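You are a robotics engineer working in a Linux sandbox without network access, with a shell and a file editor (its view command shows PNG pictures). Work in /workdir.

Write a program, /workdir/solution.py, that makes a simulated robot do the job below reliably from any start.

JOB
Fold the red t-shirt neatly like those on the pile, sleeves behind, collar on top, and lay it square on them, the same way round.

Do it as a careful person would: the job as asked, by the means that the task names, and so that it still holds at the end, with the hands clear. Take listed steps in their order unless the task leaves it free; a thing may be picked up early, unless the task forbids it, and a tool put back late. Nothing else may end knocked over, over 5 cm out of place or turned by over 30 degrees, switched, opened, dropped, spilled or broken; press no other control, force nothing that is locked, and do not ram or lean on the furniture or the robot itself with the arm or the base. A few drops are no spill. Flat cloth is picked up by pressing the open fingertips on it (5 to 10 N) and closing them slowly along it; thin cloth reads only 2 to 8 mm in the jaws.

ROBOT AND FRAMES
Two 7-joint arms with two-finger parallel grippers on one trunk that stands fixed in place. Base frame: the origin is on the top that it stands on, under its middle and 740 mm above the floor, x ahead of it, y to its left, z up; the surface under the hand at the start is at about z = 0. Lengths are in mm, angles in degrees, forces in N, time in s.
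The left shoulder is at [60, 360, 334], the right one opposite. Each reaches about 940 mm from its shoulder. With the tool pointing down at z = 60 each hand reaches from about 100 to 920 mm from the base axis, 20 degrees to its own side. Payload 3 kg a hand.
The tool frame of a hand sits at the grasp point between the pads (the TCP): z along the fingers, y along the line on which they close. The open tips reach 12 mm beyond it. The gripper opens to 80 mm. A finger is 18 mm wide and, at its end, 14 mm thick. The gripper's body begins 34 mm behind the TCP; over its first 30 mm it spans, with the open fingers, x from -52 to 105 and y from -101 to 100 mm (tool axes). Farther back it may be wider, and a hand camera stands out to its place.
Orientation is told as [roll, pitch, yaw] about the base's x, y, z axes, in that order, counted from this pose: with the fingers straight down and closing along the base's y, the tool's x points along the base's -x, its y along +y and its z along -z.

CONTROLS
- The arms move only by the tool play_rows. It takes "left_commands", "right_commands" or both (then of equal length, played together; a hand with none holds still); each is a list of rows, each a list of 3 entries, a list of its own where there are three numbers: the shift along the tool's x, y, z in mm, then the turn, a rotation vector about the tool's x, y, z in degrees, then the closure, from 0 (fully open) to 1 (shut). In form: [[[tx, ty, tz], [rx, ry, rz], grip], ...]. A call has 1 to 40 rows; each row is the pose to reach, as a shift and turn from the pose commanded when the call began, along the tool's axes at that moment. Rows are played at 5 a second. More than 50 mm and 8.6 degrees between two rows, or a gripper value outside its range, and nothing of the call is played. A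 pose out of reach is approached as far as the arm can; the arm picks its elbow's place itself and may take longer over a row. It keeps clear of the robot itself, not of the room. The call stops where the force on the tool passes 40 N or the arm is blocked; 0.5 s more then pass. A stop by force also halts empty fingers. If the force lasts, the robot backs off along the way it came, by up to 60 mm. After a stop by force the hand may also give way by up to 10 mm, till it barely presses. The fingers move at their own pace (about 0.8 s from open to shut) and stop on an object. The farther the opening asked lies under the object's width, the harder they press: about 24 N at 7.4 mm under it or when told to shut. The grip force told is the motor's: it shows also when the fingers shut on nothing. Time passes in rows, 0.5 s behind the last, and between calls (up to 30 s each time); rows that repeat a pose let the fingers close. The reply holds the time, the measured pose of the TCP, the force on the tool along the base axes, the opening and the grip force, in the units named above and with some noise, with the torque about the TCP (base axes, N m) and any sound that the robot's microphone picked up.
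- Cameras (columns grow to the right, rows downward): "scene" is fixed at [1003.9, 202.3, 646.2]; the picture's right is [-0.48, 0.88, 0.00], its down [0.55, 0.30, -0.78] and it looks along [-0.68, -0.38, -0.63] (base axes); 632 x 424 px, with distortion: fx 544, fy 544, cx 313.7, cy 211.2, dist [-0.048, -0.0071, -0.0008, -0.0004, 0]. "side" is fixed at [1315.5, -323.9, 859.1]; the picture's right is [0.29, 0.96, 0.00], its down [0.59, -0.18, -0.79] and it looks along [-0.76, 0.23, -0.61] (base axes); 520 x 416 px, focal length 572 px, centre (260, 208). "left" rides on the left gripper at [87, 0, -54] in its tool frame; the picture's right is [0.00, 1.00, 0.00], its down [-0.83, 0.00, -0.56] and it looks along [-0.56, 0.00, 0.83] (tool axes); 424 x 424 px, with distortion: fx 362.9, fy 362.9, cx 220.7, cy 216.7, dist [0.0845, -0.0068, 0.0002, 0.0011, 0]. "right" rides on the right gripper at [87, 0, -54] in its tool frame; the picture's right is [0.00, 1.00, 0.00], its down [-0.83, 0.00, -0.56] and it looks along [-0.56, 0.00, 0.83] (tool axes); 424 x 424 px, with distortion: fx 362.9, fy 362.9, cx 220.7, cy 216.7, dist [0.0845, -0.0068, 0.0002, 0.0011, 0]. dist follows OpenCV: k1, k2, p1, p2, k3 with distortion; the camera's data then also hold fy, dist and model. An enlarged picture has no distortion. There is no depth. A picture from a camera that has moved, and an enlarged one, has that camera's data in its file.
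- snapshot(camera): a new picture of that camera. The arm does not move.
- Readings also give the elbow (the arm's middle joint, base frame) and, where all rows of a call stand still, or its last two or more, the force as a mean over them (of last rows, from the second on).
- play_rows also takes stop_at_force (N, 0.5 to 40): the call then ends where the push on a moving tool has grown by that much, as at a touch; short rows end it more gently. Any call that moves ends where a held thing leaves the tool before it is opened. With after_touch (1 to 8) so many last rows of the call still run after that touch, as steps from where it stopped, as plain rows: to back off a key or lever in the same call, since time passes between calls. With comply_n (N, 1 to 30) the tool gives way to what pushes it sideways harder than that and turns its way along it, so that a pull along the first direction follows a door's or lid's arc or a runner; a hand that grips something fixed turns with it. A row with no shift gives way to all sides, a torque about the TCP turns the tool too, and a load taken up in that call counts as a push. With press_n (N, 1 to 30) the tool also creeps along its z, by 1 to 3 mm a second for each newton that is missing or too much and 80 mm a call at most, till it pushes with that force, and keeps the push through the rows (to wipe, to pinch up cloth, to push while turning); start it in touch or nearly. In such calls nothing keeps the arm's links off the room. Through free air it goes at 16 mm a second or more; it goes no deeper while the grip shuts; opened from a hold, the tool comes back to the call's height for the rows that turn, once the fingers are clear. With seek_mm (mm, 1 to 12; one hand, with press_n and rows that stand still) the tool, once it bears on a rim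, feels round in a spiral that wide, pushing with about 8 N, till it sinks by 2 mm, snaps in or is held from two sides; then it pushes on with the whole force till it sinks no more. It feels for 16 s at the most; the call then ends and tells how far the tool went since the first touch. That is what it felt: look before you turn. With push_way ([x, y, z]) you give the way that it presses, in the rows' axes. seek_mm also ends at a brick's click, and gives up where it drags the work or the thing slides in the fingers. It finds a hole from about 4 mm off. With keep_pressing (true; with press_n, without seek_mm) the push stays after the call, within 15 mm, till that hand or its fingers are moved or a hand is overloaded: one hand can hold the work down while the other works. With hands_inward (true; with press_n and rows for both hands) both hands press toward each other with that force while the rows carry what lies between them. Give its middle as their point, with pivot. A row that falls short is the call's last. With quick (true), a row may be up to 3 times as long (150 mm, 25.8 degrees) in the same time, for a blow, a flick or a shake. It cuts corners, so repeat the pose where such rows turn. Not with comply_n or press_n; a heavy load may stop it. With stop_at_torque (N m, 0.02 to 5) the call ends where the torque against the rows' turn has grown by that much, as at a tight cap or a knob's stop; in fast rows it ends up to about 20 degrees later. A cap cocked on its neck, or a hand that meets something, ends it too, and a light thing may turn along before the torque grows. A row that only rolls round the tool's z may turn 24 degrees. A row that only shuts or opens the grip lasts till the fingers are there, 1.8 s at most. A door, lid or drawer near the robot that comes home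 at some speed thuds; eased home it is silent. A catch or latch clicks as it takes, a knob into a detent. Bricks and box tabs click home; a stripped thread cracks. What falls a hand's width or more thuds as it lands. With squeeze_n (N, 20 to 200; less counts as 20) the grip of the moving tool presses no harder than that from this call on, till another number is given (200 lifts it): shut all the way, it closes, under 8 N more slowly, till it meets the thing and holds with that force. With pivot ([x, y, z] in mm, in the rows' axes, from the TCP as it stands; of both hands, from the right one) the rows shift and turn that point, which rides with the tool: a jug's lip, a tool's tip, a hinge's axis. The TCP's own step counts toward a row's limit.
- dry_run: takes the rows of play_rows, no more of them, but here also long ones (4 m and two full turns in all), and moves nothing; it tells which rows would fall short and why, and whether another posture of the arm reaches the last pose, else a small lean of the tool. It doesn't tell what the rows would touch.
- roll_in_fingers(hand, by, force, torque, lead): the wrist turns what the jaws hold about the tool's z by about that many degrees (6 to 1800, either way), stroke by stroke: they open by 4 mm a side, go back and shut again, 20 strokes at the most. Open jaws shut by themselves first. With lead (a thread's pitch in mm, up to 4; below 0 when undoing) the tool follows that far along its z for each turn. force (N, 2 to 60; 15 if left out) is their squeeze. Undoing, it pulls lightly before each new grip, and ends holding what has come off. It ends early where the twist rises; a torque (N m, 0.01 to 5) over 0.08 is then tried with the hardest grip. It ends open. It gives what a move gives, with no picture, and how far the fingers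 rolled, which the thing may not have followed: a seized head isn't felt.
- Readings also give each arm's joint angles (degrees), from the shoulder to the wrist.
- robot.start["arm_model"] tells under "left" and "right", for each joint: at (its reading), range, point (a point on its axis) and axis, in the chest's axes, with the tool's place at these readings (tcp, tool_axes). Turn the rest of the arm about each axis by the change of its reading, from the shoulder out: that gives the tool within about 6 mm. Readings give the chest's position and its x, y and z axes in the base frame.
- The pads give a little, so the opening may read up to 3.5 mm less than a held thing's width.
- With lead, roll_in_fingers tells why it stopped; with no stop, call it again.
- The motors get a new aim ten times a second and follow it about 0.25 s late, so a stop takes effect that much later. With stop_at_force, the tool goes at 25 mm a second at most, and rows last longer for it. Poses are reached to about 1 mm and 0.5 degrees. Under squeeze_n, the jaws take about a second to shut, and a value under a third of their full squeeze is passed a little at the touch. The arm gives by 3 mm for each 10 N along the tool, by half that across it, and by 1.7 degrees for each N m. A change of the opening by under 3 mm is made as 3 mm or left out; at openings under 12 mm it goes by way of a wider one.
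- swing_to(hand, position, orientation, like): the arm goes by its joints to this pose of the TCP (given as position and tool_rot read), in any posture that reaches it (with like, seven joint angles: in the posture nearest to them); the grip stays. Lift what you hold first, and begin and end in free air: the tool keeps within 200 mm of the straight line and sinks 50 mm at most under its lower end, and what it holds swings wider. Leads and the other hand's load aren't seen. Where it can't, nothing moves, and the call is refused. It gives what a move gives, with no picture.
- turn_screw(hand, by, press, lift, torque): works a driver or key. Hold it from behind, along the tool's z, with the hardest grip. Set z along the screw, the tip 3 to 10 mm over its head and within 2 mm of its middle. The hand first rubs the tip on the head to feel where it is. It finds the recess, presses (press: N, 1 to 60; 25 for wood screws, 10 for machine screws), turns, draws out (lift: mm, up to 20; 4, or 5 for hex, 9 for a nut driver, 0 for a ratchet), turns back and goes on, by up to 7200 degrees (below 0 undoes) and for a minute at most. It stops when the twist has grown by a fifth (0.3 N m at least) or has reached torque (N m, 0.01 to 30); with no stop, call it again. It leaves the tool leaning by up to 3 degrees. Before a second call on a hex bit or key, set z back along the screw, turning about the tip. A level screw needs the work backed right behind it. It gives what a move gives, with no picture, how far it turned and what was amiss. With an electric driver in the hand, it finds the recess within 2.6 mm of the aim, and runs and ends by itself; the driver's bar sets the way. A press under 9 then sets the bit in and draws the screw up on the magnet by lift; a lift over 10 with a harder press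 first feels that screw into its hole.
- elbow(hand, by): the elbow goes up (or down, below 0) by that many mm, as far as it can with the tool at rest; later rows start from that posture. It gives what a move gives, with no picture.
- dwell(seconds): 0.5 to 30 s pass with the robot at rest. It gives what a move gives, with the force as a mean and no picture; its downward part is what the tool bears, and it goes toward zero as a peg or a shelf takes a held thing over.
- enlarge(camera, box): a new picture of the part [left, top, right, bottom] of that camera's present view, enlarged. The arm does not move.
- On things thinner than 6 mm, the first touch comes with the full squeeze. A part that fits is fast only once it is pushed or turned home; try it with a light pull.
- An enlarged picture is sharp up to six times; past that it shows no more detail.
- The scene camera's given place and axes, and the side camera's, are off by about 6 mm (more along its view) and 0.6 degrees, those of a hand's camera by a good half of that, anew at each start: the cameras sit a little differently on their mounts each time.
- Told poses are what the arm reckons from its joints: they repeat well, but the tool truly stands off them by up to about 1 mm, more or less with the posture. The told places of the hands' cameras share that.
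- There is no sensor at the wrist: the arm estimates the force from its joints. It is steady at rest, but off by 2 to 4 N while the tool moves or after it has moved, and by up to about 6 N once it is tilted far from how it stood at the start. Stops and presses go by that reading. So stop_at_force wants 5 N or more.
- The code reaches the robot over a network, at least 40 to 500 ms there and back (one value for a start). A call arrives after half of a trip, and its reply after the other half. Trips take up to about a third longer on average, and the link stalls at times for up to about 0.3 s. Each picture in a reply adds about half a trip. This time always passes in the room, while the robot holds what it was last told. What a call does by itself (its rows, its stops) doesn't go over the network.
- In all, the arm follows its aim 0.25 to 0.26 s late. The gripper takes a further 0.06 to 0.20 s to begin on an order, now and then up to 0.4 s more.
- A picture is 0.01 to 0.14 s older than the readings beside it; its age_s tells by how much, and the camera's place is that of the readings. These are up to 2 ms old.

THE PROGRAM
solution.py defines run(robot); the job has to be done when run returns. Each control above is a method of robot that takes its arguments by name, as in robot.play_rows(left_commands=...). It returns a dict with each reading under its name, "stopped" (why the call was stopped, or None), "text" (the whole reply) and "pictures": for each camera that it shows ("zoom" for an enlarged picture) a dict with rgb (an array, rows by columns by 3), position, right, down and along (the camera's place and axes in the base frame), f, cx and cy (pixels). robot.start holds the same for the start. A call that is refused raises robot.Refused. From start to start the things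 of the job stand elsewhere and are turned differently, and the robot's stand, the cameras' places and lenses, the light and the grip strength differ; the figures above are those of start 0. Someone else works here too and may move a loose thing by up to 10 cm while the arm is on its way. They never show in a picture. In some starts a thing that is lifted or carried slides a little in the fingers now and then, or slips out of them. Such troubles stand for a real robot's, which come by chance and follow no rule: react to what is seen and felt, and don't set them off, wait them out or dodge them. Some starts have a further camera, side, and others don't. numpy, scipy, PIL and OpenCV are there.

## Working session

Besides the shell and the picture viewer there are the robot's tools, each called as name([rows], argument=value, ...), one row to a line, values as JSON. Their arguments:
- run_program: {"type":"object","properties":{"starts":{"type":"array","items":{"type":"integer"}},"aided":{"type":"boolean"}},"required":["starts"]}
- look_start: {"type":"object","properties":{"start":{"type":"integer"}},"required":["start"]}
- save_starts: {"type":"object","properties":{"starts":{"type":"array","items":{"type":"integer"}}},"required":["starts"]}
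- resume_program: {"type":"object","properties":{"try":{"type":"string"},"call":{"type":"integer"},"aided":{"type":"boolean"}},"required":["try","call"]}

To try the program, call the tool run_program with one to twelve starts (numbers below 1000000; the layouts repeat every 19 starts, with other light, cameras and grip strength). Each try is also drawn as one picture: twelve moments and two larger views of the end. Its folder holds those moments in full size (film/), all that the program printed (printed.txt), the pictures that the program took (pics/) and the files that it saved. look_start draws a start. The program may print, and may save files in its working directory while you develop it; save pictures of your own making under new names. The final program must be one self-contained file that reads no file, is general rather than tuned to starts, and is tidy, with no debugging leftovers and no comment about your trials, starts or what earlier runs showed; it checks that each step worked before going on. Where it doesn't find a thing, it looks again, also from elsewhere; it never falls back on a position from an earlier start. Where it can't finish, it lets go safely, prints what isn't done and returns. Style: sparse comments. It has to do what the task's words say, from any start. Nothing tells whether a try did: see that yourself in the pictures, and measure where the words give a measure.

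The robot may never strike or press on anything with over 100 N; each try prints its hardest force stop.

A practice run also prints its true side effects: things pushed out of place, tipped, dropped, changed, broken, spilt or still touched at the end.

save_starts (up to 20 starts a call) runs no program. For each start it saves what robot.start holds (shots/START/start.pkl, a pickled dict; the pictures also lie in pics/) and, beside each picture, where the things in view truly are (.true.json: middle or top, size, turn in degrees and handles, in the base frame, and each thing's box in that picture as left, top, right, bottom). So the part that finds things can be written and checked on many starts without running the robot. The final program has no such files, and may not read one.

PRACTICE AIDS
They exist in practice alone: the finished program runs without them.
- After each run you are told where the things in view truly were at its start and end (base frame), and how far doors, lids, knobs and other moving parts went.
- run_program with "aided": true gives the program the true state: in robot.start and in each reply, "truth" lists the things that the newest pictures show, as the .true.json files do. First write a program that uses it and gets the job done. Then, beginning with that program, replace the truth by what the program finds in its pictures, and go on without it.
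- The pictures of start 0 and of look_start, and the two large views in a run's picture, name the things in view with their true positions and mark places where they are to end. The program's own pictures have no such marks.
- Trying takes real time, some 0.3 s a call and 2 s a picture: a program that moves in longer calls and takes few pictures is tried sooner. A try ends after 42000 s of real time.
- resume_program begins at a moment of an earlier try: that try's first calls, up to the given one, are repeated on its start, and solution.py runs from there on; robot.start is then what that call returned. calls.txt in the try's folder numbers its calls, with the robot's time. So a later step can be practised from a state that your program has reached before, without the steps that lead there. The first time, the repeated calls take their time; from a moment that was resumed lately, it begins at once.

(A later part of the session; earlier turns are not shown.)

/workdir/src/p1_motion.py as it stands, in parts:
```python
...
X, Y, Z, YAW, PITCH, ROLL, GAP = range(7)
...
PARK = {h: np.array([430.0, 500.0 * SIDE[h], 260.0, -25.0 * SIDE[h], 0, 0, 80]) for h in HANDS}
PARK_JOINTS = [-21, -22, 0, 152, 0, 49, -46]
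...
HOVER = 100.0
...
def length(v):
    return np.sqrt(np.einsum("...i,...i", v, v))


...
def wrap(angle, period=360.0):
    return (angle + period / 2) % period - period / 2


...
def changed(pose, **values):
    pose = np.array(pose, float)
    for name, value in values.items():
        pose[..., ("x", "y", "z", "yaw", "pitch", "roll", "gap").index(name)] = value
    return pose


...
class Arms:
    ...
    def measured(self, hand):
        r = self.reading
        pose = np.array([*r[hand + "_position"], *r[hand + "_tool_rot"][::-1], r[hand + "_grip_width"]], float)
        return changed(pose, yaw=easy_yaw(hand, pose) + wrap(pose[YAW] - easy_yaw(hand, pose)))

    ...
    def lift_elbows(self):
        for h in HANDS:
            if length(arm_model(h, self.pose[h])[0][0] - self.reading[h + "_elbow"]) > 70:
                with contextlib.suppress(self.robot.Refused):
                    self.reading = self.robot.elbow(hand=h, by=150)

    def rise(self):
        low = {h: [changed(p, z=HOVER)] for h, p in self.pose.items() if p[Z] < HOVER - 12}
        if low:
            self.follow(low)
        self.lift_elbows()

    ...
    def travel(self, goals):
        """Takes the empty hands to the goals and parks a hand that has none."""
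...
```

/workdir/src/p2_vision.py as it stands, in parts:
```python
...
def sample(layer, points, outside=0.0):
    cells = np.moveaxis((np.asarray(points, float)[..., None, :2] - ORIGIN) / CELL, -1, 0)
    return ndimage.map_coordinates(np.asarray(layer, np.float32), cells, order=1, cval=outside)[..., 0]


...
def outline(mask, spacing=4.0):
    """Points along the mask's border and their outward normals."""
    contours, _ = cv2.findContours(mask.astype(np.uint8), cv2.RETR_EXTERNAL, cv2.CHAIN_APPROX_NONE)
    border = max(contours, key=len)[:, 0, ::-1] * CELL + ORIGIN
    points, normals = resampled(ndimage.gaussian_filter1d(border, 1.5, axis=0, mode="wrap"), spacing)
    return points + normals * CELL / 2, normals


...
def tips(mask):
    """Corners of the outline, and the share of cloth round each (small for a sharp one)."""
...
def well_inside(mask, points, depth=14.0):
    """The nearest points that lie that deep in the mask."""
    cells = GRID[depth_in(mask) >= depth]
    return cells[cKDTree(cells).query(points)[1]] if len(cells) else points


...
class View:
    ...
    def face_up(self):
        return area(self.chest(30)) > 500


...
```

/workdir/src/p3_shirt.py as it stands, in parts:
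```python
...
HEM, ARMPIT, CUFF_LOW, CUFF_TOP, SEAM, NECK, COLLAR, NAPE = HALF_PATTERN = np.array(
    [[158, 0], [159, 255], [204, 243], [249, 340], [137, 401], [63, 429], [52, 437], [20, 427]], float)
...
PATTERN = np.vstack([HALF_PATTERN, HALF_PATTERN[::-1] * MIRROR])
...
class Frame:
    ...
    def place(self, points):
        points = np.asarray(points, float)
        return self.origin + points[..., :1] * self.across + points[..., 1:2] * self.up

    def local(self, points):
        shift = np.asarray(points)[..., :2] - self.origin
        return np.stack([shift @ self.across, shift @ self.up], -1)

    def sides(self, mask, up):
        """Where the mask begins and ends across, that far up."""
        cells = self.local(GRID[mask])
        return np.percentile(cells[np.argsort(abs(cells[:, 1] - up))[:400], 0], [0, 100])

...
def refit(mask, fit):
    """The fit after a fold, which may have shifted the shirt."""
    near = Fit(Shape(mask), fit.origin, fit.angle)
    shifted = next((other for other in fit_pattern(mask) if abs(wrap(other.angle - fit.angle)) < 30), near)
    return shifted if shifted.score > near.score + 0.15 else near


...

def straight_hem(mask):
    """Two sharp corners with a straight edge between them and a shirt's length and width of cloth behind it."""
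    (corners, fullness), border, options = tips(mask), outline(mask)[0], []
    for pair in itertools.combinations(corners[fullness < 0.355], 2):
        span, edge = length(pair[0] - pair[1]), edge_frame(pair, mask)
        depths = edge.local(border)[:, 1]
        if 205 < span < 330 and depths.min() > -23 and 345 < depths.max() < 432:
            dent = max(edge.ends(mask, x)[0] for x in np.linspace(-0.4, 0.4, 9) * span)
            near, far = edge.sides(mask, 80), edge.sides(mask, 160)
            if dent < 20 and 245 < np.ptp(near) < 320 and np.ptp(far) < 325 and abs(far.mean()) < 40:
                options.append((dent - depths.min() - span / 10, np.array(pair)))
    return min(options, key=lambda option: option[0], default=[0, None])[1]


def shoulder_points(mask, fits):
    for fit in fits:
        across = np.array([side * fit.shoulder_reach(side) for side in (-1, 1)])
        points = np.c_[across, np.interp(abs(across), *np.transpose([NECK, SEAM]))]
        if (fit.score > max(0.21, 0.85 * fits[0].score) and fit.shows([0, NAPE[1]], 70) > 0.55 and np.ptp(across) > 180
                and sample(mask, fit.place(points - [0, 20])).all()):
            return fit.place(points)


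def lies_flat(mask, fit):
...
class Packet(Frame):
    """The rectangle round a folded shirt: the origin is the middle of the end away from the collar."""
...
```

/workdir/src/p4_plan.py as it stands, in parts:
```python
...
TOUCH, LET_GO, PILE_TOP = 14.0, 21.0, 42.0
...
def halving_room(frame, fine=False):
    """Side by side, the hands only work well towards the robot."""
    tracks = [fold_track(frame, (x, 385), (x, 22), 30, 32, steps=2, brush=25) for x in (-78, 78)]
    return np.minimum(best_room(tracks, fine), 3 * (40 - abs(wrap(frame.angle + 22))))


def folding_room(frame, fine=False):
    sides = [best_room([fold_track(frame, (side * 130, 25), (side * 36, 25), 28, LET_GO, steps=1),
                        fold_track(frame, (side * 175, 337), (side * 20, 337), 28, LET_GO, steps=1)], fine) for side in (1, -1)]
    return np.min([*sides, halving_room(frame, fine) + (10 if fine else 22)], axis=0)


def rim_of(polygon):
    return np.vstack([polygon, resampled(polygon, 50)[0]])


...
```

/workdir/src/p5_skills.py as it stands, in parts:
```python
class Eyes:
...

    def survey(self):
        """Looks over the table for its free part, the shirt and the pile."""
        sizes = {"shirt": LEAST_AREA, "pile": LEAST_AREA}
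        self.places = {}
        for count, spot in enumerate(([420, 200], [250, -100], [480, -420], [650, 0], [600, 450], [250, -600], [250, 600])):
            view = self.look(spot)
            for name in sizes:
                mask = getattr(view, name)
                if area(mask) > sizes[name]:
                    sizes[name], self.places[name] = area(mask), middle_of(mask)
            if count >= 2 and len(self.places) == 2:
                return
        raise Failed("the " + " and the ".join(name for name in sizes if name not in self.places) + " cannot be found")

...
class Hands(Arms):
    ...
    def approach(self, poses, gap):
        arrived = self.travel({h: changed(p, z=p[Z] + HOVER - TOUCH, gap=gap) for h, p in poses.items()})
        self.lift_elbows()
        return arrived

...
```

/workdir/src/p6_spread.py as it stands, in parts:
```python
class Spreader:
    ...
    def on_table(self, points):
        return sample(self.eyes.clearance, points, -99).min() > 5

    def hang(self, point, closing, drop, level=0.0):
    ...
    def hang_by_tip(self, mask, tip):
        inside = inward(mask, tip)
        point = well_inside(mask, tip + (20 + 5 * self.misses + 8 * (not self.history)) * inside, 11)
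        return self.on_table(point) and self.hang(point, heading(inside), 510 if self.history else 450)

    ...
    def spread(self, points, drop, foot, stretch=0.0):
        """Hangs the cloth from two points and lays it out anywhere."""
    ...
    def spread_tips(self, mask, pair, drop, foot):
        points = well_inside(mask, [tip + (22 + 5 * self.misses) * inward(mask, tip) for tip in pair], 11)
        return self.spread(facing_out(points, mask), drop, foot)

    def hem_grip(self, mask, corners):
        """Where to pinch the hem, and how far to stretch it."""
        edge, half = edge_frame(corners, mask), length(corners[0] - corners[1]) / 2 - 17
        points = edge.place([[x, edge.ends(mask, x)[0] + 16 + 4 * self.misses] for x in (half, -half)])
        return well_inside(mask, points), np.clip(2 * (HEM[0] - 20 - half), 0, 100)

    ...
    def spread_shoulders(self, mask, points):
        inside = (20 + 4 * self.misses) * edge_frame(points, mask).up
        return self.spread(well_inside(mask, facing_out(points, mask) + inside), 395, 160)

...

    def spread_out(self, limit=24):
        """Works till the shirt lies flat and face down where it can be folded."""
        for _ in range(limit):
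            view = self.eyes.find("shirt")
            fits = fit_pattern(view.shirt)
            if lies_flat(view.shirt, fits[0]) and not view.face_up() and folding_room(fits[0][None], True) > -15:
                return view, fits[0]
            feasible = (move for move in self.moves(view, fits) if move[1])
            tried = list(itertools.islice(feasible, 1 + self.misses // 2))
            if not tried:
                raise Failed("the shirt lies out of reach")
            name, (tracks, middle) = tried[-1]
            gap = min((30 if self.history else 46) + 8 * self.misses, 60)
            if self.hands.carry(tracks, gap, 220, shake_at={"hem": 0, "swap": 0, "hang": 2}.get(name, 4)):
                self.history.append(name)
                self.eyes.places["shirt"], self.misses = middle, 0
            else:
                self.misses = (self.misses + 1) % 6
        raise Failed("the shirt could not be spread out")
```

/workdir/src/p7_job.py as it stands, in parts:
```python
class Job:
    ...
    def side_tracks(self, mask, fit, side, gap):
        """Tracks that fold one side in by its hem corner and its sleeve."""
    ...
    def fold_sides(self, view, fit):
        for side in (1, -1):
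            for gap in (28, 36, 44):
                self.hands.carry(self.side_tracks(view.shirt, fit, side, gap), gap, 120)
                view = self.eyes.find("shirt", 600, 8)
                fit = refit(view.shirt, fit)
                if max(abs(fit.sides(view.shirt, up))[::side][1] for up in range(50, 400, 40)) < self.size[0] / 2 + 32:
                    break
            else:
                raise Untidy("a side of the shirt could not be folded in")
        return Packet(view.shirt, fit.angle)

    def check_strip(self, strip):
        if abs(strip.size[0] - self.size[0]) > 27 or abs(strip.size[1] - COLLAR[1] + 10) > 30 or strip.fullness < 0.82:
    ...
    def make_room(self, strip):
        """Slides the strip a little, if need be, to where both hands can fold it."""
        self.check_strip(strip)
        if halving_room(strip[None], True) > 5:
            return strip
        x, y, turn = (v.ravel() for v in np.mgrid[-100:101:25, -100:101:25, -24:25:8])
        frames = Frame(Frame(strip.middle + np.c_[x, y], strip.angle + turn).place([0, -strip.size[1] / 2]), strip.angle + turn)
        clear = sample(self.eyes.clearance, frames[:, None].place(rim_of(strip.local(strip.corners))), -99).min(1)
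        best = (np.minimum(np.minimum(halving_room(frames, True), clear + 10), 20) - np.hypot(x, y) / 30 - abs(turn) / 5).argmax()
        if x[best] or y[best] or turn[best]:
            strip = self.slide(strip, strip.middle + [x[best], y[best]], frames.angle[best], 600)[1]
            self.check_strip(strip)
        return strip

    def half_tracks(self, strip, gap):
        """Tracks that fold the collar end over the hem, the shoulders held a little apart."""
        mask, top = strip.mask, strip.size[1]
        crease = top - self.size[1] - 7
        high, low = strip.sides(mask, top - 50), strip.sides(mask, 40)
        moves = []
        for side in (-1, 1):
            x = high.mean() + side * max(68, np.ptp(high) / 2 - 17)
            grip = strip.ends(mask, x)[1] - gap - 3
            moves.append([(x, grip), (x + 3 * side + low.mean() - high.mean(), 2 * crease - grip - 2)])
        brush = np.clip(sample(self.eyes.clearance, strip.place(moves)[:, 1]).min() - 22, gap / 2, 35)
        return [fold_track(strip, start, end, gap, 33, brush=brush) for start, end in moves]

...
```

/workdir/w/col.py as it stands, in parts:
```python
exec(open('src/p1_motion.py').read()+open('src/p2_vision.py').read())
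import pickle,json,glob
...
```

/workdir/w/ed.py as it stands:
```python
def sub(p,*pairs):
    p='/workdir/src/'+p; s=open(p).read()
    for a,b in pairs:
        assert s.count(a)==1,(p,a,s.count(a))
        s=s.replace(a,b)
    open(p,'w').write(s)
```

```bash
cd /workdir; cat > /tmp/e.py <<'E'
exec(open('/workdir/w/ed.py').read())
sub('p1_motion.py',
('''    def rise(self):
''','''    def swing(self, hand, pose):
        with contextlib.suppress(self.robot.Refused):
            self.reading = self.robot.swing_to(hand=hand, position=pose[:3].tolist(), orientation=wrap(pose[ROLL:Z:-1]).tolist(),
                                               like=PARK_JOINTS)
            self.pose[hand] = self.measured(hand)

    def overturned(self, hand):
        """Whether the shoulder has flipped to the posture in which its first joint soon runs out."""
        joints = self.reading[hand + "_joint angles"]
        return abs(joints[0] - joints[2]) > 170

    def rise(self):
'''),
('''            with contextlib.suppress(self.robot.Refused):
                self.reading = self.robot.swing_to(hand=h, position=PARK[h][:3].tolist(), orientation=[0, 0, PARK[h][YAW]],
                                                   like=PARK_JOINTS)
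                self.pose[h] = self.measured(h)
        return self.follow''','''            self.swing(h, PARK[h])
        return self.follow'''))
sub('p5_skills.py',
('''        arrived = self.travel({h: changed(p, z=p[Z] + HOVER - TOUCH, gap=gap) for h, p in poses.items()})
        self.lift_elbows()
''','''        goals = {h: changed(p, z=p[Z] + HOVER - TOUCH, gap=gap) for h, p in poses.items()}
        arrived = self.travel(goals)
        for hand in filter(self.overturned, goals):
            self.swing(hand, changed(self.pose[hand], z=self.pose[hand][Z] + 60))
            arrived = self.travel(goals)
        self.lift_elbows()
'''),
('''    def survey(self):
''','''    def clear(self, points):
        """How far (mm) all the points keep from the border of the free table."""
        return sample(self.clearance, points, -99).min(-1)

    def survey(self):
'''))
sub('p6_spread.py',
('''        return sample(self.eyes.clearance, points, -99).min() > 5
''','''        return self.eyes.clear(np.atleast_2d(points)) > 30

    def grip(self, mask, points, depth=14):
        """The nearest points that deep in the cloth where the fingers come down on the free table."""
        return well_inside(mask & (self.eyes.clearance > 35 - depth), points, depth)
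'''),
('point = well_inside(mask, tip + (20','point = self.grip(mask, tip + (20'),
('points = well_inside(mask, [tip + (22','points = self.grip(mask, [tip + (22'),
('return well_inside(mask, points), np.clip','return self.grip(mask, points), np.clip'),
('self.spread(well_inside(mask, facing_out','self.spread(self.grip(mask, facing_out'),
('''    def spread_out(self, limit=24):
''','''    def ready(self, view, fit):
        body = fit.place(rim_of(np.clip(PATTERN, [-170, 0], [170, COLLAR[1]])))
        return lies_flat(view.shirt, fit) and not view.face_up() and self.eyes.clear(body) > 2 and folding_room(fit[None], True) > -15

    def spread_out(self, limit=24):
'''),
('if lies_flat(view.shirt, fits[0]) and not view.face_up() and folding_room(fits[0][None], True) > -15:','if self.ready(view, fits[0]):'))
sub('p7_job.py',
('''self.side_tracks(view.shirt, fit, side, gap), gap, 120)''','''self.side_tracks(view.shirt & (self.eyes.clearance > 6), fit, side, gap), gap, 120)'''),
('''                fit = refit(view.shirt, fit)
                if max(abs(fit.sides(view.shirt, up))[::side][1] for up in range(50, 400, 40)) < self.size[0] / 2 + 32:
                    break
''','''                fit = refit(view.shirt, fit)
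                strip = Packet(view.shirt, fit.angle)
                reach = max(abs(fit.sides(view.shirt, up))[::side][1] for up in range(50, 400, 40))
                if reach < self.size[0] / 2 + 32 or strip.size[0] < self.size[0] + 35:
                    break
'''),
('''        return Packet(view.shirt, fit.angle)

    def check_strip''','''        return strip

    def check_strip'''),
('''        if halving_room(strip[None], True) > 5:
''','''        if halving_room(strip[None], True) > -2 and self.eyes.clear(rim_of(strip.corners)) > 0:
'''),
('''sample(self.eyes.clearance, frames[:, None].place(rim_of(strip.local(strip.corners))), -99).min(1)''','''self.eyes.clear(frames[:, None].place(rim_of(strip.local(strip.corners))))'''),
('halving_room(frames, True), clear + 10), 20)','halving_room(frames, True), clear + 5), 20)'),
('sample(self.eyes.clearance, strip.place(moves)[:, 1]).min() - 22','self.eyes.clear(strip.place(moves)[:, 1]) - 22'))
E
python /tmp/e.py; python w/lays.py 025 026 2>&1 | cut -c1-150
```

```text
hem 025/57:19 0.59 5 26 turn 1 span 277 room 26 -> fold
hem 025/58:12 0.41 9 59 turn 1 span 280 room 24 -> fold
hem 025/58:21 0.5 3 28 turn 1 span 276 room -323 -> fold
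hem 025/62:11 0.71 5 40 turn 2 span 282 room 19 -> fold
hem 025/64:11 0.5 5 16 turn 2 span 275 room 20 shoulder -> shou
hem 025/64:15 0.5 3 33 turn 0 span 278 room 21 -> fold
hem 025/65:15 0.53 1 23 turn 0 span 276 room 23 -> fold
hem 025/66:14 0.45 -5 40 turn -1 span 276 room 25 -> fold
hem 025/67:12 0.58 -8 20 turn -1 span 283 room 15 -> fold
hem 025/74:14 0.56 2 27 turn 0 span 278 room 24 -> fold
hem 025/78:13 0.62 2 35 turn -2 span 279 room 5 -> fold
hem 025/89:12 0.61 3 23 turn 1 span 276 room -346 -> fold
hem 026/101:12 0.46 14 47 turn 3 span 276 room 19 -> fold
hem 026/105:12 0.51 -4 31 turn 1 span 278 room 2 -> fold
hem 026/106:13 0.46 -3 46 turn -1 span 278 room 10 -> fold
hem 026/107:15 0.49 0 46 turn 0 span 276 room 18 -> fold
hem 026/109:10 0.54 -5 32 turn 0 span 280 room 24 UP -> swap
hem 026/109:13 0.61 -1 43 turn -2 span 276 room 21 -> fold
hem 026/113:15 0.53 -3 51 turn -1 span 274 room -6 -> fold
hem 026/113:19 0.57 -5 61 turn -1 span 276 room -4 cuff -> shou
hem 026/95:12 0.35 2 61 turn 4 span 276 room 21 side shoulder hemcov topcov width cuff -> hem
hem 026/95:14 0.33 -1 54 turn 2 span 274 room 23 hemcov cuff -> shou
hem 026/95:17 0.42 3 19 turn -1 span 278 room 20 shoulder hemcov topcov cuff -> hem
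hem 026/95:19 0.5 -2 42 turn 2 span 284 room 24 cuff -> shou
hem 026/96:15 0.26 3 35 turn -1 span 275 room 24 side shoulder hemcov topcov cuff -> shou
hem 026/96:18 0.4 -3 19 turn -2 span 278 room 27 shoulder hemcov topcov cuff -> hem
hem 026/96:20 0.46 6 43 turn -1 span 276 room 23 -> fold
hem 026/97:11 0.34 15 63 turn 1 span 276 room -4 side hemcov width -> hem
hem 026/97:13 0.37 -6 63 turn -1 span 274 room -5 hemcov cuff -> shou
hem 026/98:12 0.46 9 48 turn 2 span 276 room 18 -> fold
hem 026/99:11 0.52 1 36 turn 1 span 275 room 25 -> fold
sho 025/57:10 0.27 44 394 turn -10 span 189 room 10 side shoulder hemcov topcov width cuff -> shou
sho 025/57:12 0.28 7 46 turn 14 span 195 room -389 side shoulder hemcov topcov beyond width cuff -> corn
sho 025/57:15 0.28 45 407 turn -11 span 188 room 24 side shoulder hemcov width cuff -> shou
sho 025/57:17 0.36 10 361 turn -4 span 226 room 24 side shoulder hemcov topcov cuff -> hem
sho 025/57:8 0.31 148 211 turn -83 span 244 room -162 side shoulder hemcov topcov beyond cuff -> shou
sho 025/58:18 0.23 -9 12 turn 1 span 234 room 26 side shoulder hemcov topcov beyond cuff -> corn
sho 025/58:20 0.48 4 353 turn -1 span 276 room -319 shoulder hemcov topcov cuff -> hem
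sho 025/64:13 0.59 7 369 turn -1 span 275 room 24 shoulder -> hem
sho 025/64:23 0.26 127 344 turn -19 span 184 room 28 side shoulder hemcov topcov width cuff -> corn
sho 025/64:26 0.52 -5 383 turn 1 span 272 room 24 -> fold
sho 025/64:9 0.4 -17 378 turn 3 span 261 room 15 side shoulder -> hem
sho 025/65:11 0.34 -37 387 turn 5 span 213 room 18 side hemcov width cuff -> shou
sho 025/65:13 0.47 15 366 turn 1 span 267 room 18 shoulder hemcov topcov -> hem
sho 025/66:10 0.3 47 397 turn -4 span 224 room -353 side hemcov width cuff -> shou
sho 025/66:11 0.32 -120 367 turn 19 span 189 room -377 side shoulder hemcov topcov width cuff -> corn
sho 025/66:9 0.34 -47 401 turn 9 span 192 room -393 side shoulder hemcov topcov width cuff -> shou
sho 025/67:10 0.4 -37 392 turn 12 span 199 room -48 shoulder hemcov topcov cuff -> hem
sho 025/67:22 0.51 3 378 turn 3 span 273 room -25 side width -> shou
sho 025/74:12 0.55 -8 368 turn 2 span 274 room 21 shoulder hemcov topcov -> hem
sho 025/74:9 0.28 52 66 turn 22 span 191 room -276 side shoulder hemcov topcov beyond width cuff -> corn
sho 025/75:13 0.23 34 375 turn -14 span 186 room -52 side shoulder hemcov topcov width cuff -> corn
sho 025/75:17 0.49 -17 371 turn 3 span 237 room 1 shoulder topcov cuff -> shou
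sho 025/75:19 0.38 -24 381 turn 6 span 183 room -28 side shoulder hemcov topcov width cuff -> corn
sho 025/86:13 0.48 11 352 turn -2 span 274 room 0 shoulder topcov -> left
sho 025/86:16 0.31 -220 197 turn 78 span 190 room -150 side shoulder hemcov topcov beyond cuff UP -> corn
sho 025/86:18 0.56 10 373 turn -3 span 251 room -326 cuff -> left
sho 025/89:11 0.49 0 368 turn 3 span 272 room -352 shoulder hemcov topcov -> hem
sho 025/89:25 0.66 2 377 turn 3 span 273 room 16 -> fold
sho 026/101:8 0.2 108 317 turn -83 span 191 room -319 side shoulder hemcov topcov beyond width cuff -> corn
sho 026/105:9 0.29 -69 368 turn 17 span 189 room -268 side shoulder hemcov topcov width cuff -> swap
sho 026/107:9 0.28 50 374 turn -9 span 190 room -279 side shoulder hemcov topcov width cuff UP -> shou
sho 026/113:12 0.4 12 321 turn -17 span 273 room 18 side shoulder hemcov topcov cuff -> corn
sho 026/113:20 0.66 -2 377 turn -1 span 273 room 18 -> fold
sho 026/113:9 0.24 -175 183 turn 68 span 190 room -115 side shoulder hemcov topcov beyond cuff -> hang
sho 026/94:15 0.45 2 360 turn 1 span 275 room -271 shoulder hemcov topcov UP -> swap
sho 026/95:15 0.35 0 370 turn 1 span 242 room -347 shoulder hemcov topcov cuff UP -> hem
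sho 026/95:20 0.34 12 373 turn 0 span 272 room -343 shoulder hemcov topcov UP -> corn
sho 026/96:10 0.34 50 379 turn -12 span 188 room 21 side shoulder hemcov topcov width cuff -> corn
sho 026/96:12 0.26 -55 365 turn 11 span 190 room 18 side shoulder hemcov topcov width cuff UP -> swap
sho 026/96:16 0.41 15 345 turn -4 span 269 room -286 shoulder hemcov topcov cuff UP -> hem
sho 026/97:14 0.45 0 372 turn 1 span 274 room 18 -> fold
sho 026/98:9 0.36 -24 377 turn 8 span 243 room -211 shoulder topcov cuff -> swap
sho 026/99:9 0.44 -27 383 turn 10 span 219 room -310 shoulder topcov cuff -> hem
```

```bash
cd /workdir; cat w/close.py; python w/close.py 026 310 380 5 95:10 95:12 95:14 95:15 95:17 95:19 95:20 96:13 96:15 96:16 96:18 96:20 97:11 97:13 113:19
```

```text
# close.py RUN half size cols s:k s:k ...
exec(open('/workdir/w/lib.py').read())
run,half,size,cols=sys.argv[1],*map(int,sys.argv[2:5]); T=[]
for a in sys.argv[5:]:
    if '/' in a: run,a=a.split('/')
    s,k=a.split(':')
    d=glob.glob(f'/workdir/runs/{run}_*start{s}')[0] if s else glob.glob(f'/workdir/runs/{run}_*')[0]
    if k[0]=='s':
        f=sorted(glob.glob(f'{d}/{k}*.jpg')); im=cv2.resize(cv2.imread(f[0]),(size,size),interpolation=cv2.INTER_AREA) if f else np.zeros((size,size,3),np.uint8)
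    else:
        o=pickle.load(open(f'{d}/o{int(k):02d}.pkl','rb')); v=View(o['pic'],o['level']); c=middle_of(v.shirt)
        im=ortho([o['pic']],(np.dstack(np.mgrid[0:size,0:size])/size-.5)*2*half+c,o['level'])
        im=np.clip(im*(185/np.median(v.rgb[v.shirt][:,0])),0,255).astype(np.uint8)
    cv2.putText(im,f'{run} {a}',(5,16),0,.5,(0,0,0),2); T.append(im)
tile(T,cols)
```

View /workdir/w/a.jpg

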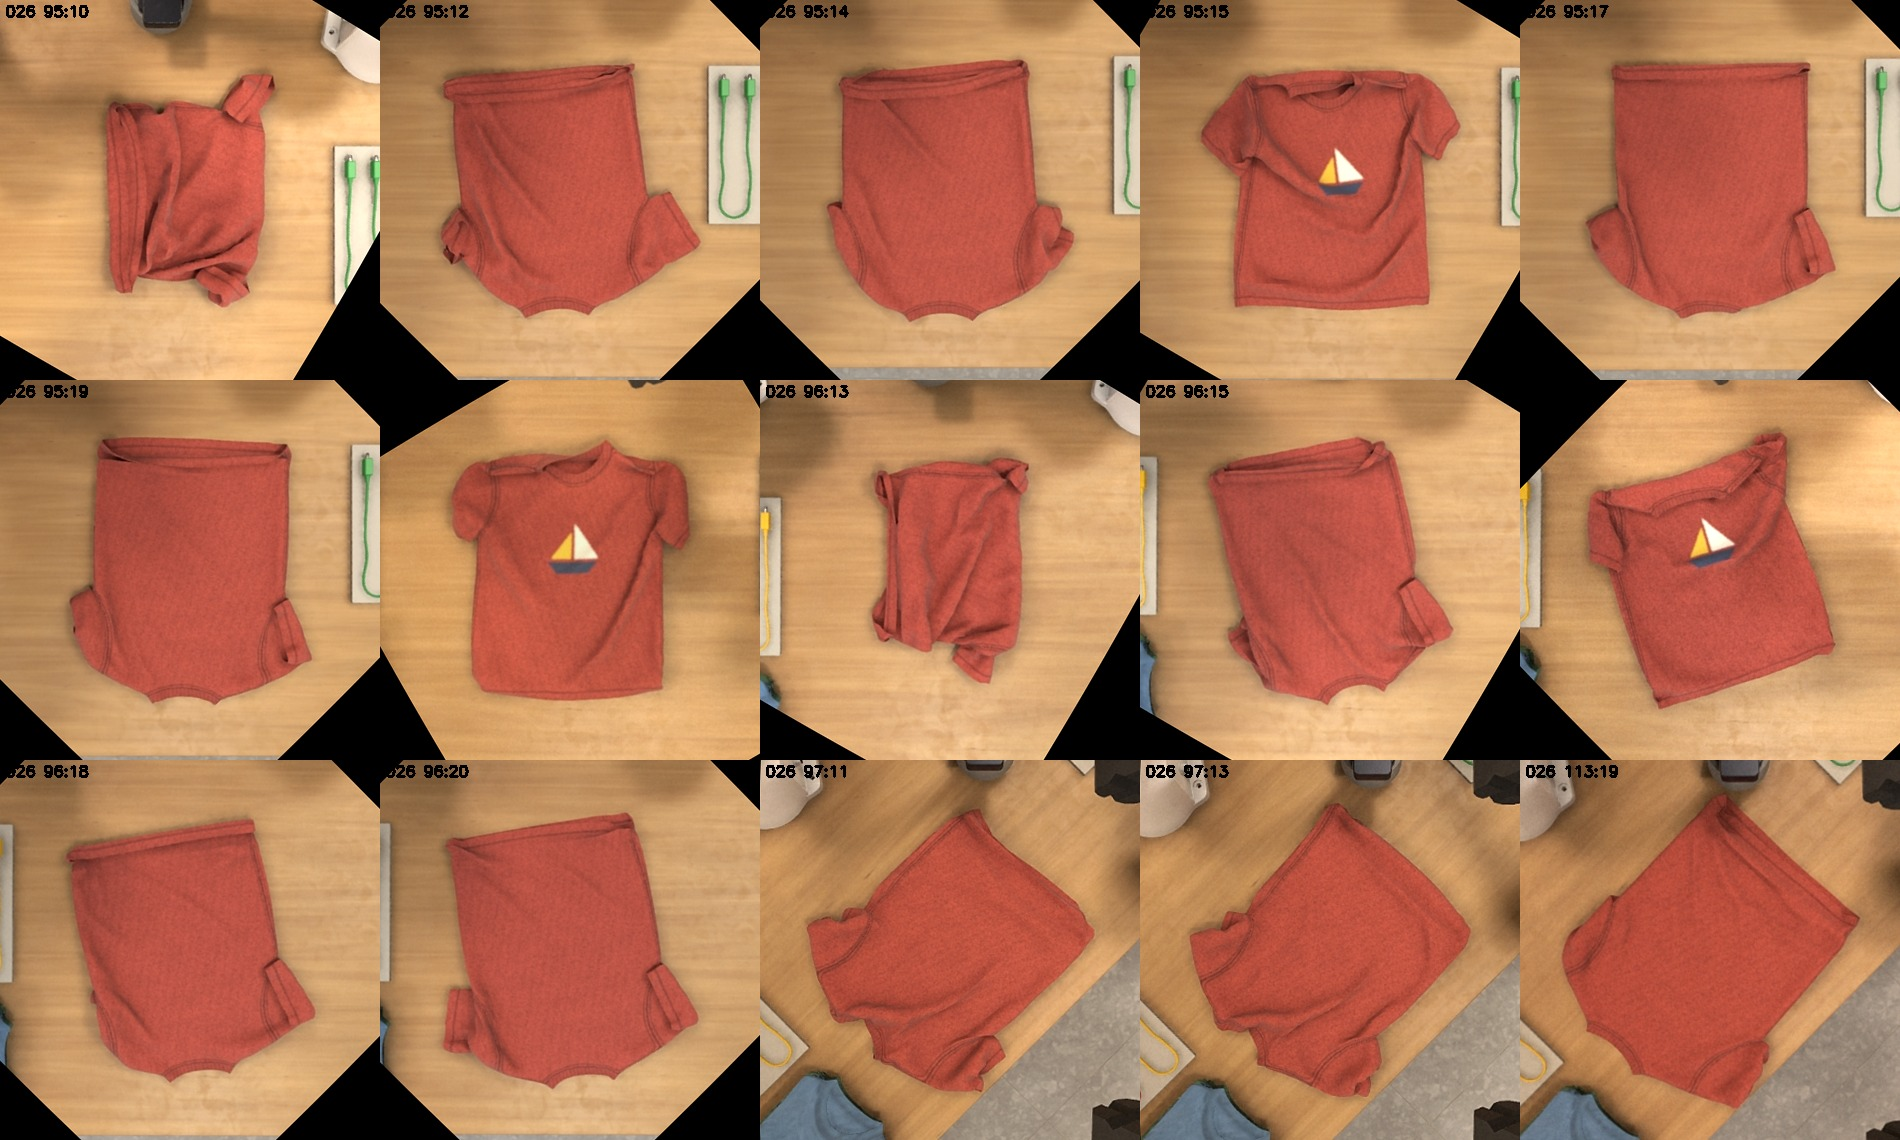

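```bash
cd /workdir; cat w/t44.py w/t46.py; ls -la w/*.pkl /tmp/*.pkl 2>/dev/null
```

```text
exec(open('/workdir/w/lib.py').read())
import os
F='/workdir/w/hemset.pkl'; S=pickle.load(open(F,'rb')) if os.path.exists(F) else {}
for f in sorted(glob.glob('/workdir/runs/0*/v*.jpg')):
    m=re.search(r'runs/(\d+)_start(\d+)/v(\d+)_(hang|ends|corners|shoulders|hem|left|right)',f)
    if not m or int(m[1])<6 or (key:=f'{m[1]}/{m[2]}:{int(m[3])}') in S: continue
    try: o=look(m[1],m[2],int(m[3]))
    except Exception: continue
    if not o.get('truth'): continue
    v=View(o['pic'],o.get('level',4)); fits=fit_pattern(v.shirt)
    S[key]=dict(mask=np.packbits(v.shirt),H=np.array(o['truth']['own_corners'])[:2],move=m[4],hem=hem_corners(v.shirt,fits),sh=shoulder_points(v.shirt,fits),score=fits[0].score,history=o.get('history'),released=o.get('released'))
pickle.dump(S,open(F,'wb')); print(len(S))
import pickle,numpy as np
R,K=pickle.load(open('/workdir/w/hemf.pkl','rb')); K=np.array(K)
err,span,out,inn,depth,al,fmax,fmin,w80,w160,w300,skew=R.T; y=err<55
def show(n,m,v=0):
    print(n,'true',(m&y).sum(),'false',(m&~y).sum())
    if v:
        for r,k in zip(R[m&~y],K[m&~y]): print('   ',*r,k)
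base=(span>205)&(span<330)&(out>-23)&(inn<20)&(al<432)&(fmax<=35)
show('base',base)
for s in (30,40,60,90):
  for d in (335,355,370): show(f'skew{s} d{d}',base&(skew<s)&(al>d))
for w in (250,260,270): show(f'w80>{w}',base&(skew<40)&(w80+span>w)&(w80+span<320)&(al>355))
show('x',base&(skew<40)&(w80+span>245)&(w80+span<320)&(w160+span<325)&(al>355),1)
-rw-r--r-- 1 agent agent 11388426 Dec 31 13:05 w/D.pkl
-rw-r--r-- 1 agent agent    58330 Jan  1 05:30 w/hemf.pkl
-rw-r--r-- 1 agent agent 32358989 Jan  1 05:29 w/hemset.pkl
-rw-r--r-- 1 agent agent    50082 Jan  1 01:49 w/nets.pkl
```

```bash
cd /workdir; sed -i 's/|left|right)/|left|right|swap)/' w/t44.py; python w/t44.py; cat > w/t51.py <<'E'
exec(open('/workdir/w/lib.py').read())
import inspect
S=pickle.load(open('/workdir/w/hemset.pkl','rb'))
src=open('/workdir/src/p3_shirt.py').read(); src=src[src.index('def straight_hem'):src.index('def shoulder_points')]
for lim in (0.355,0.37,0.385,0.4):
    exec(src.replace('0.355',str(lim))); T=[];F=[]
    for k,d in S.items():
        m=np.unpackbits(d['mask'])[:540000].reshape(600,900)>0
        h=straight_hem(m)
        if h is None: continue
        H=d['H'][:,:2]; e=min(length(h-H).max(),length(h[::-1]-H).max())
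        (T if e<55 else F).append(k+'='+str(round(e)))
    print(lim,len(T),len(F),F)
E
python w/t51.py
```

```text
575
0.355 124 5 ['006/7:11=356', '008/1:10=391', '025/58:8=407', '025/75:11=62', '025/86:16=65']
0.37 127 6 ['006/7:11=356', '006/9:8=390', '008/1:10=391', '025/58:8=407', '025/75:11=62', '025/86:16=65']
0.385 134 6 ['006/7:11=356', '006/9:8=390', '008/1:10=391', '025/58:8=407', '025/75:11=62', '025/86:16=65']
0.4 139 6 ['006/7:11=356', '006/9:8=390', '008/1:10=391', '025/58:8=407', '025/75:11=62', '025/86:16=65']
```

```bash
cd /workdir; cat > /tmp/e.py <<'E'
exec(open('/workdir/w/ed.py').read())
sub('p3_shirt.py',
('''    (corners, fullness), border, options = tips(mask), outline(mask)[0], []
    for pair in itertools.combinations(corners[fullness < 0.355], 2):
''','''    border, options = outline(mask)[0], []
    for pair in itertools.combinations(tips(mask)[0], 2):
'''),('Two sharp corners with','Two corners with'))
E
python /tmp/e.py; for s in 98 99 101 105 107 109 113; do echo $s $(grep -a "measured" runs/026_start$s/log.txt | tail -1) $(grep -a "== look" runs/026_start$s/log.txt | tail -1); done
python w/close.py 026 160 470 4 $(for s in 98 99 101 105 107 109 113; do k=$(grep -a "== look" runs/026_start$s/log.txt | tail -1 | cut -d' ' -f3); echo $s:$k; done) 106:18
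```

```text
98 measured [567, -435] 91 [190, 212] 0.899 bulge 9 True 2440.0 [[-89, 82], [-91, 85], [-92, 86], [-91, 93]] == look 20 shirt call161 t432 0.26 81.0 blue [568, -447, 31] 1.0
99 measured [618, -395] 88 [194, 230] 0.901 bulge 8 True 2780.0 [[-85, 91], [-85, 93], [-94, 94], [-90, 96]] == look 19 shirt call151 t350 0.28 78.0 blue [618, -397, 31] 1.0
101 measured [560, -544] 93 [190, 229] 0.897 bulge 6 True 2684.0 [[-80, 88], [-83, 90], [-87, 93], [-92, 93]] == look 21 shirt call155 t362 0.28 79.0 blue [568, -547, 31] 1.0
105 measured [655, -281] 139 [190, 229] 0.919 bulge 3 True 2660.0 [[-90, 88], [-92, 92], [-92, 94], [-89, 91]] == look 20 shirt call180 t443 0.28 75.0 blue [659, -278, 31] 47.0
107 measured [571, -462] 91 [203, 225] 0.897 bulge 7 True 2596.0 [[-91, 93], [-91, 95], [-94, 98], [-95, 97]] == look 24 shirt call184 t500 0.29 74.0 blue [572, -468, 31] 1.0
109 measured [623, -502] 85 [196, 229] 0.905 bulge 4 True 2464.0 [[-93, 93], [-95, 92], [-96, 97], [-93, 94]] == look 21 shirt call161 t398 0.28 82.0 blue [618, -506, 31] -1.0
113 measured [645, -262] 135 [208, 233] 0.892 bulge 7 True 2892.0 [[-103, 88], [-103, 94], [-102, 99], [-102, 98]] == look 28 shirt call233 t593 0.29 77.0 blue [647, -272, 31] 45.0
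```

View /workdir/w/a.jpg

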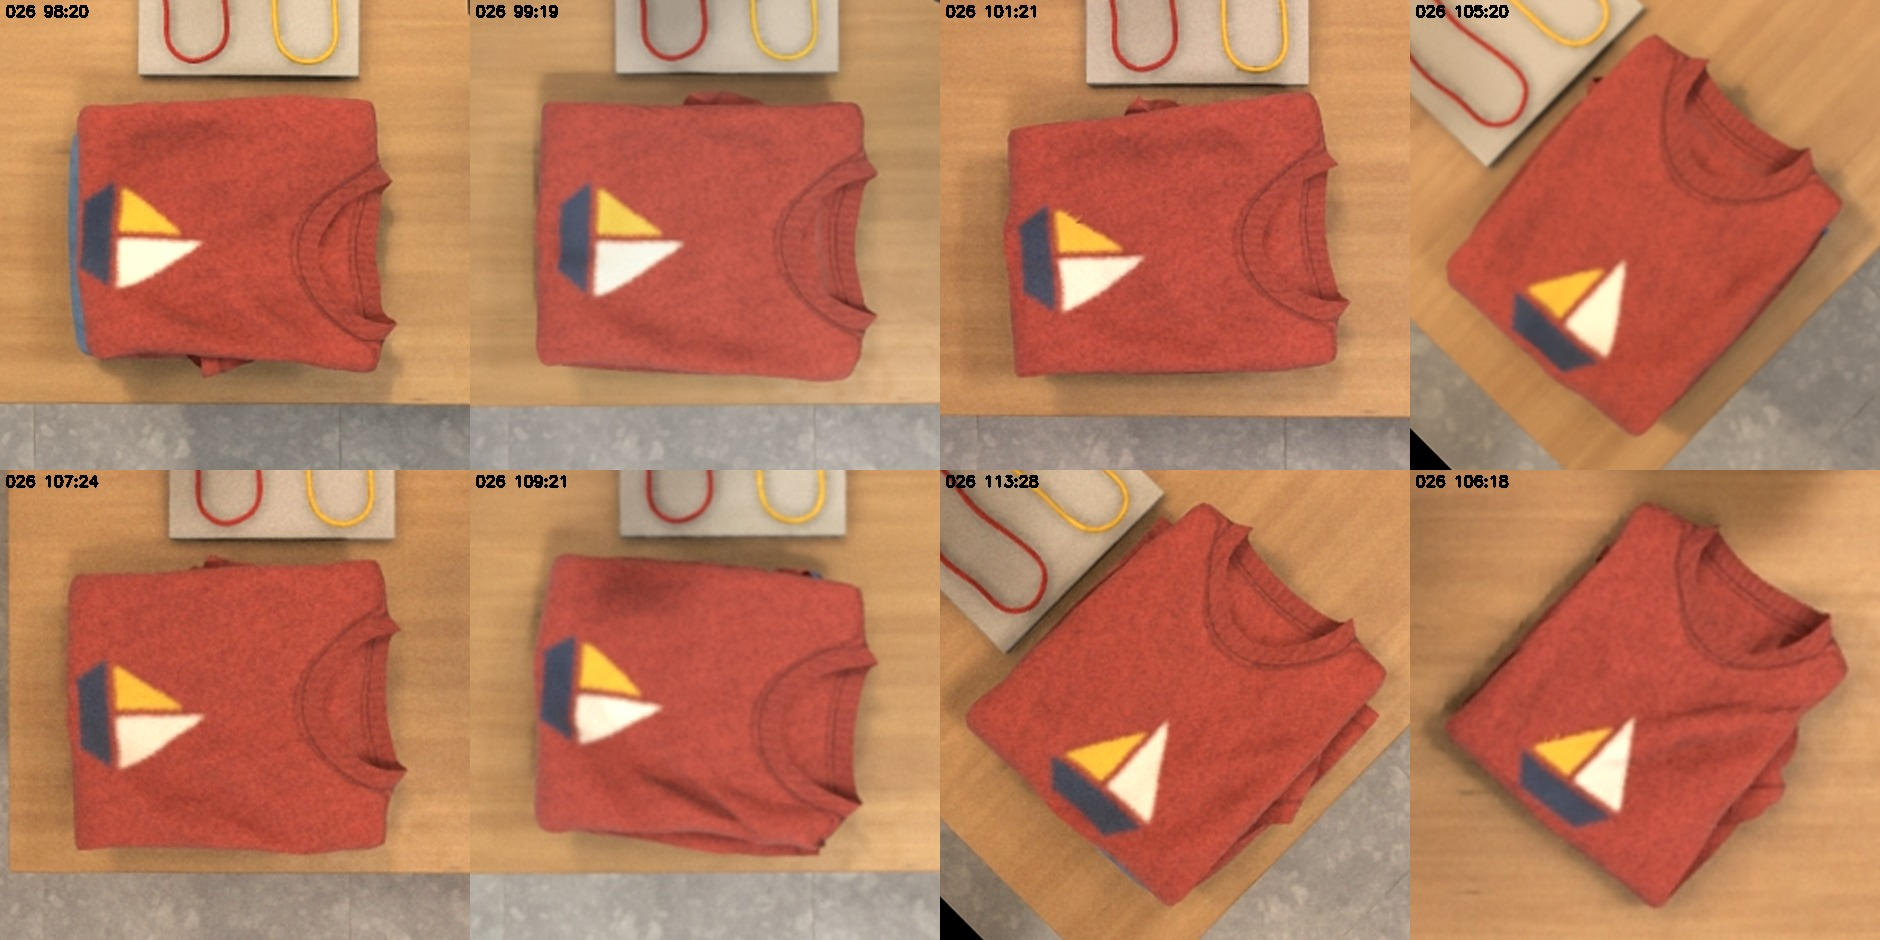

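```bash
cd /workdir; for d in runs/025_* runs/026_*; do grep -a "^   side\|^   strip" $d/log.txt | sed "s|^|${d#runs/}|"; done | cut -c1-150 | grep -v "side -1"
```

```text
025_start57   side 1 [245, 11] 351 [[-157, 154], [-160, 159], [-157, 158], [-197, 188], [-162, 160]]
025_start57   strip [457, -32] -7 [199, 432] 0.913 [[-88, 91], [-95, 89], [-99, 90], [-98, 96], [-99, 97]]
025_start58   side 1 [226, -7] 6 [[-146, 158], [-156, 159], [-156, 152], [-183, 198], [-159, 161]]
025_start58   strip [451, 17] 3 [188, 434] 0.899 [[-88, 77], [-93, 87], [-90, 89], [-92, 84], [-92, 78]]
025_start58   side 1 [639, 65] 187 [[-152, 158], [-155, 156], [-197, 152], [-231, 193], [-162, 160]]
025_start58   strip [427, 38] -173 [202, 441] 0.923 [[-91, 96], [-96, 97], [-99, 95], [-96, 96], [-94, 100]]
025_start58   strip [426, 38] -173 [199, 437] 0.924 [[-91, 95], [-95, 95], [-99, 93], [-95, 95], [-92, 98]]
025_start58   strip [427, 38] -173 [199, 436] 0.926 [[-90, 95], [-95, 96], [-99, 94], [-95, 96], [-92, 98]]
025_start62   side 1 [263, 194] 306 [[-157, 161], [-160, 158], [-160, 160], [-250, 202], [-166, 172]]
025_start62   strip [383, 15] -55 [180, 441] 0.935 [[-83, 85], [-87, 86], [-89, 87], [-87, 89], [-86, 88]]
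025_start64   side 1 [221, -7] 352 [[-158, 156], [-159, 159], [-159, 160], [-189, 180], [-173, 166]]
025_start64   strip [436, -41] -8 [191, 436] 0.912 [[-92, 89], [-94, 95], [-91, 87], [-88, 85], [-87, 86]]
025_start64   side 1 [242, -6] 351 [[-155, 161], [-158, 157], [-178, 154], [-232, 228], [-178, 166]]
025_start64   strip [462, -49] -10 [188, 431] 0.917 [[-89, 92], [-94, 86], [-91, 87], [-87, 93], [-85, 93]]
025_start65   side 1 [230, -11] 352 [[-158, 158], [-158, 159], [-182, 160], [-187, 192], [-153, 161]]
025_start65   strip [439, -40] -9 [183, 436] 0.928 [[-89, 88], [-91, 90], [-85, 88], [-82, 89], [-80, 89]]
025_start66   side 1 [228, -42] 1 [[-159, 161], [-161, 157], [-157, 189], [-217, 219], [-162, 144]]
025_start66   strip [445, -54] -5 [204, 440] 0.888 [[-96, 80], [-101, 90], [-99, 91], [-97, 94], [-95, 100]]
025_start67   side 1 [177, 30] 324 [[-158, 154], [-158, 158], [-153, 162], [-219, 240], [-165, 162]]
025_start67   strip [346, -100] -41 [175, 430] 0.914 [[-71, 77], [-85, 84], [-85, 85], [-82, 83], [-79, 85]]
025_start74   side 1 [188, 30] 345 [[-158, 157], [-158, 158], [-166, 164], [-190, 204], [-156, 163]]
025_start74   strip [393, -29] -16 [184, 438] 0.919 [[-88, 87], [-91, 90], [-89, 87], [-86, 83], [-84, 81]]
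025_start78   side 1 [183, 79] 317 [[-157, 156], [-158, 160], [-160, 187], [-194, 223], [-173, 151]]
025_start78   strip [350, -61] -46 [205, 431] 0.909 [[-92, 82], [-94, 96], [-96, 98], [-96, 99], [-101, 101]]
025_start89   side 1 [652, -39] 179 [[-158, 154], [-163, 159], [-199, 164], [-198, 196], [-166, 170]]
025_start89   strip [439, -30] -180 [205, 440] 0.915 [[-101, 101], [-100, 94], [-100, 92], [-98, 90], [-96, 92]]
025_start89   strip [419, -31] 180 [205, 431] 0.914 [[-100, 102], [-101, 95], [-100, 92], [-98, 90], [-94, 90]]
025_start89   side 1 [230, 9] 335 [[-154, 155], [-162, 158], [-194, 160], [-199, 250], [-159, 179]]
025_start89   strip [419, -96] -26 [190, 436] 0.924 [[-72, 89], [-91, 95], [-94, 93], [-92, 93], [-88, 94]]
026_start101   side 1 [215, 29] 337 [[-153, 166], [-159, 157], [-161, 159], [-204, 185], [-167, 163]]
026_start101   strip [416, -64] -22 [181, 433] 0.939 [[-85, 85], [-89, 85], [-90, 84], [-88, 89], [-87, 90]]
026_start105   side 1 [179, 53] 319 [[-159, 160], [-159, 160], [-162, 159], [-215, 207], [-160, 166]]
026_start105   strip [339, -89] -45 [187, 439] 0.916 [[-90, 91], [-91, 91], [-89, 87], [-88, 87], [-84, 88]]
026_start106   side 1 [232, 190] 321 [[-158, 154], [-159, 159], [-156, 155], [-185, 179], [-163, 166]]
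026_start106   strip [401, 48] -40 [186, 434] 0.922 [[-82, 86], [-89, 90], [-86, 92], [-89, 88], [-91, 86]]
026_start106   strip [402, 8] -38 [197, 428] 0.866 [[-79, 84], [-87, 93], [-81, 97], [-91, 89], [-97, 84]]
026_start107   side 1 [193, 45] 340 [[-161, 161], [-158, 161], [-157, 185], [-200, 191], [-175, 162]]
026_start107   strip [400, -29] -19 [197, 431] 0.911 [[-81, 87], [-94, 90], [-98, 93], [-95, 96], [-92, 97]]
026_start109   side 1 [220, 20] 346 [[-154, 158], [-161, 157], [-205, 161], [-243, 246], [-159, 174]]
026_start109   strip [425, -55] -17 [190, 437] 0.906 [[-94, 88], [-93, 93], [-90, 93], [-87, 94], [-82, 93]]
026_start113   side 1 [164, 83] 317 [[-152, 169], [-156, 158], [-163, 202], [-203, 246], [-169, 165]]
026_start113   side 1 [154, 76] 320 [[-98, 112], [-155, 139], [-156, 203], [-194, 209], [-194, 158]]
026_start113   side 1 [227, 85] 316 [[-157, 160], [-159, 160], [-164, 193], [-182, 199], [-177, 160]]
026_start113   strip [394, -57] -44 [208, 440] 0.886 [[-95, 95], [-89, 99], [-84, 103], [-100, 103], [-78, 101]]
026_start96   side 1 [227, 3] 9 [[-147, 153], [-156, 156], [-157, 155], [-192, 214], [-166, 152]]
026_start96   strip [455, -32] 7 [162, 424] 0.842 [[-64, 58], [-76, 61], [-77, 71], [-74, 78], [-78, 81]]
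026_start97   side 1 [242, 92] 314 [[-146, 159], [-157, 153], [-154, 171], [-187, 195], [-172, 153]]
026_start97   strip [392, -66] -48 [196, 437] 0.915 [[-87, 89], [-95, 93], [-92, 97], [-97, 96], [-92, 94]]
026_start97   strip [393, -67] -48 [195, 432] 0.907 [[-85, 90], [-92, 93], [-90, 96], [-96, 96], [-88, 92]]
026_start97   strip [392, -67] -48 [195, 433] 0.906 [[-85, 91], [-92, 94], [-90, 97], [-96, 95], [-89, 93]]
026_start98   side 1 [195, 56] 338 [[-154, 161], [-157, 155], [-159, 153], [-188, 219], [-161, 165]]
026_start98   strip [395, -41] -28 [180, 434] 0.889 [[-80, 68], [-88, 84], [-87, 86], [-87, 83], [-87, 88]]
026_start99   side 1 [254, -21] 11 [[-158, 158], [-158, 159], [-171, 159], [-202, 188], [-166, 164]]
026_start99   strip [469, 21] 11 [185, 431] 0.918 [[-76, 86], [-89, 88], [-91, 87], [-90, 89], [-87, 91]]
```

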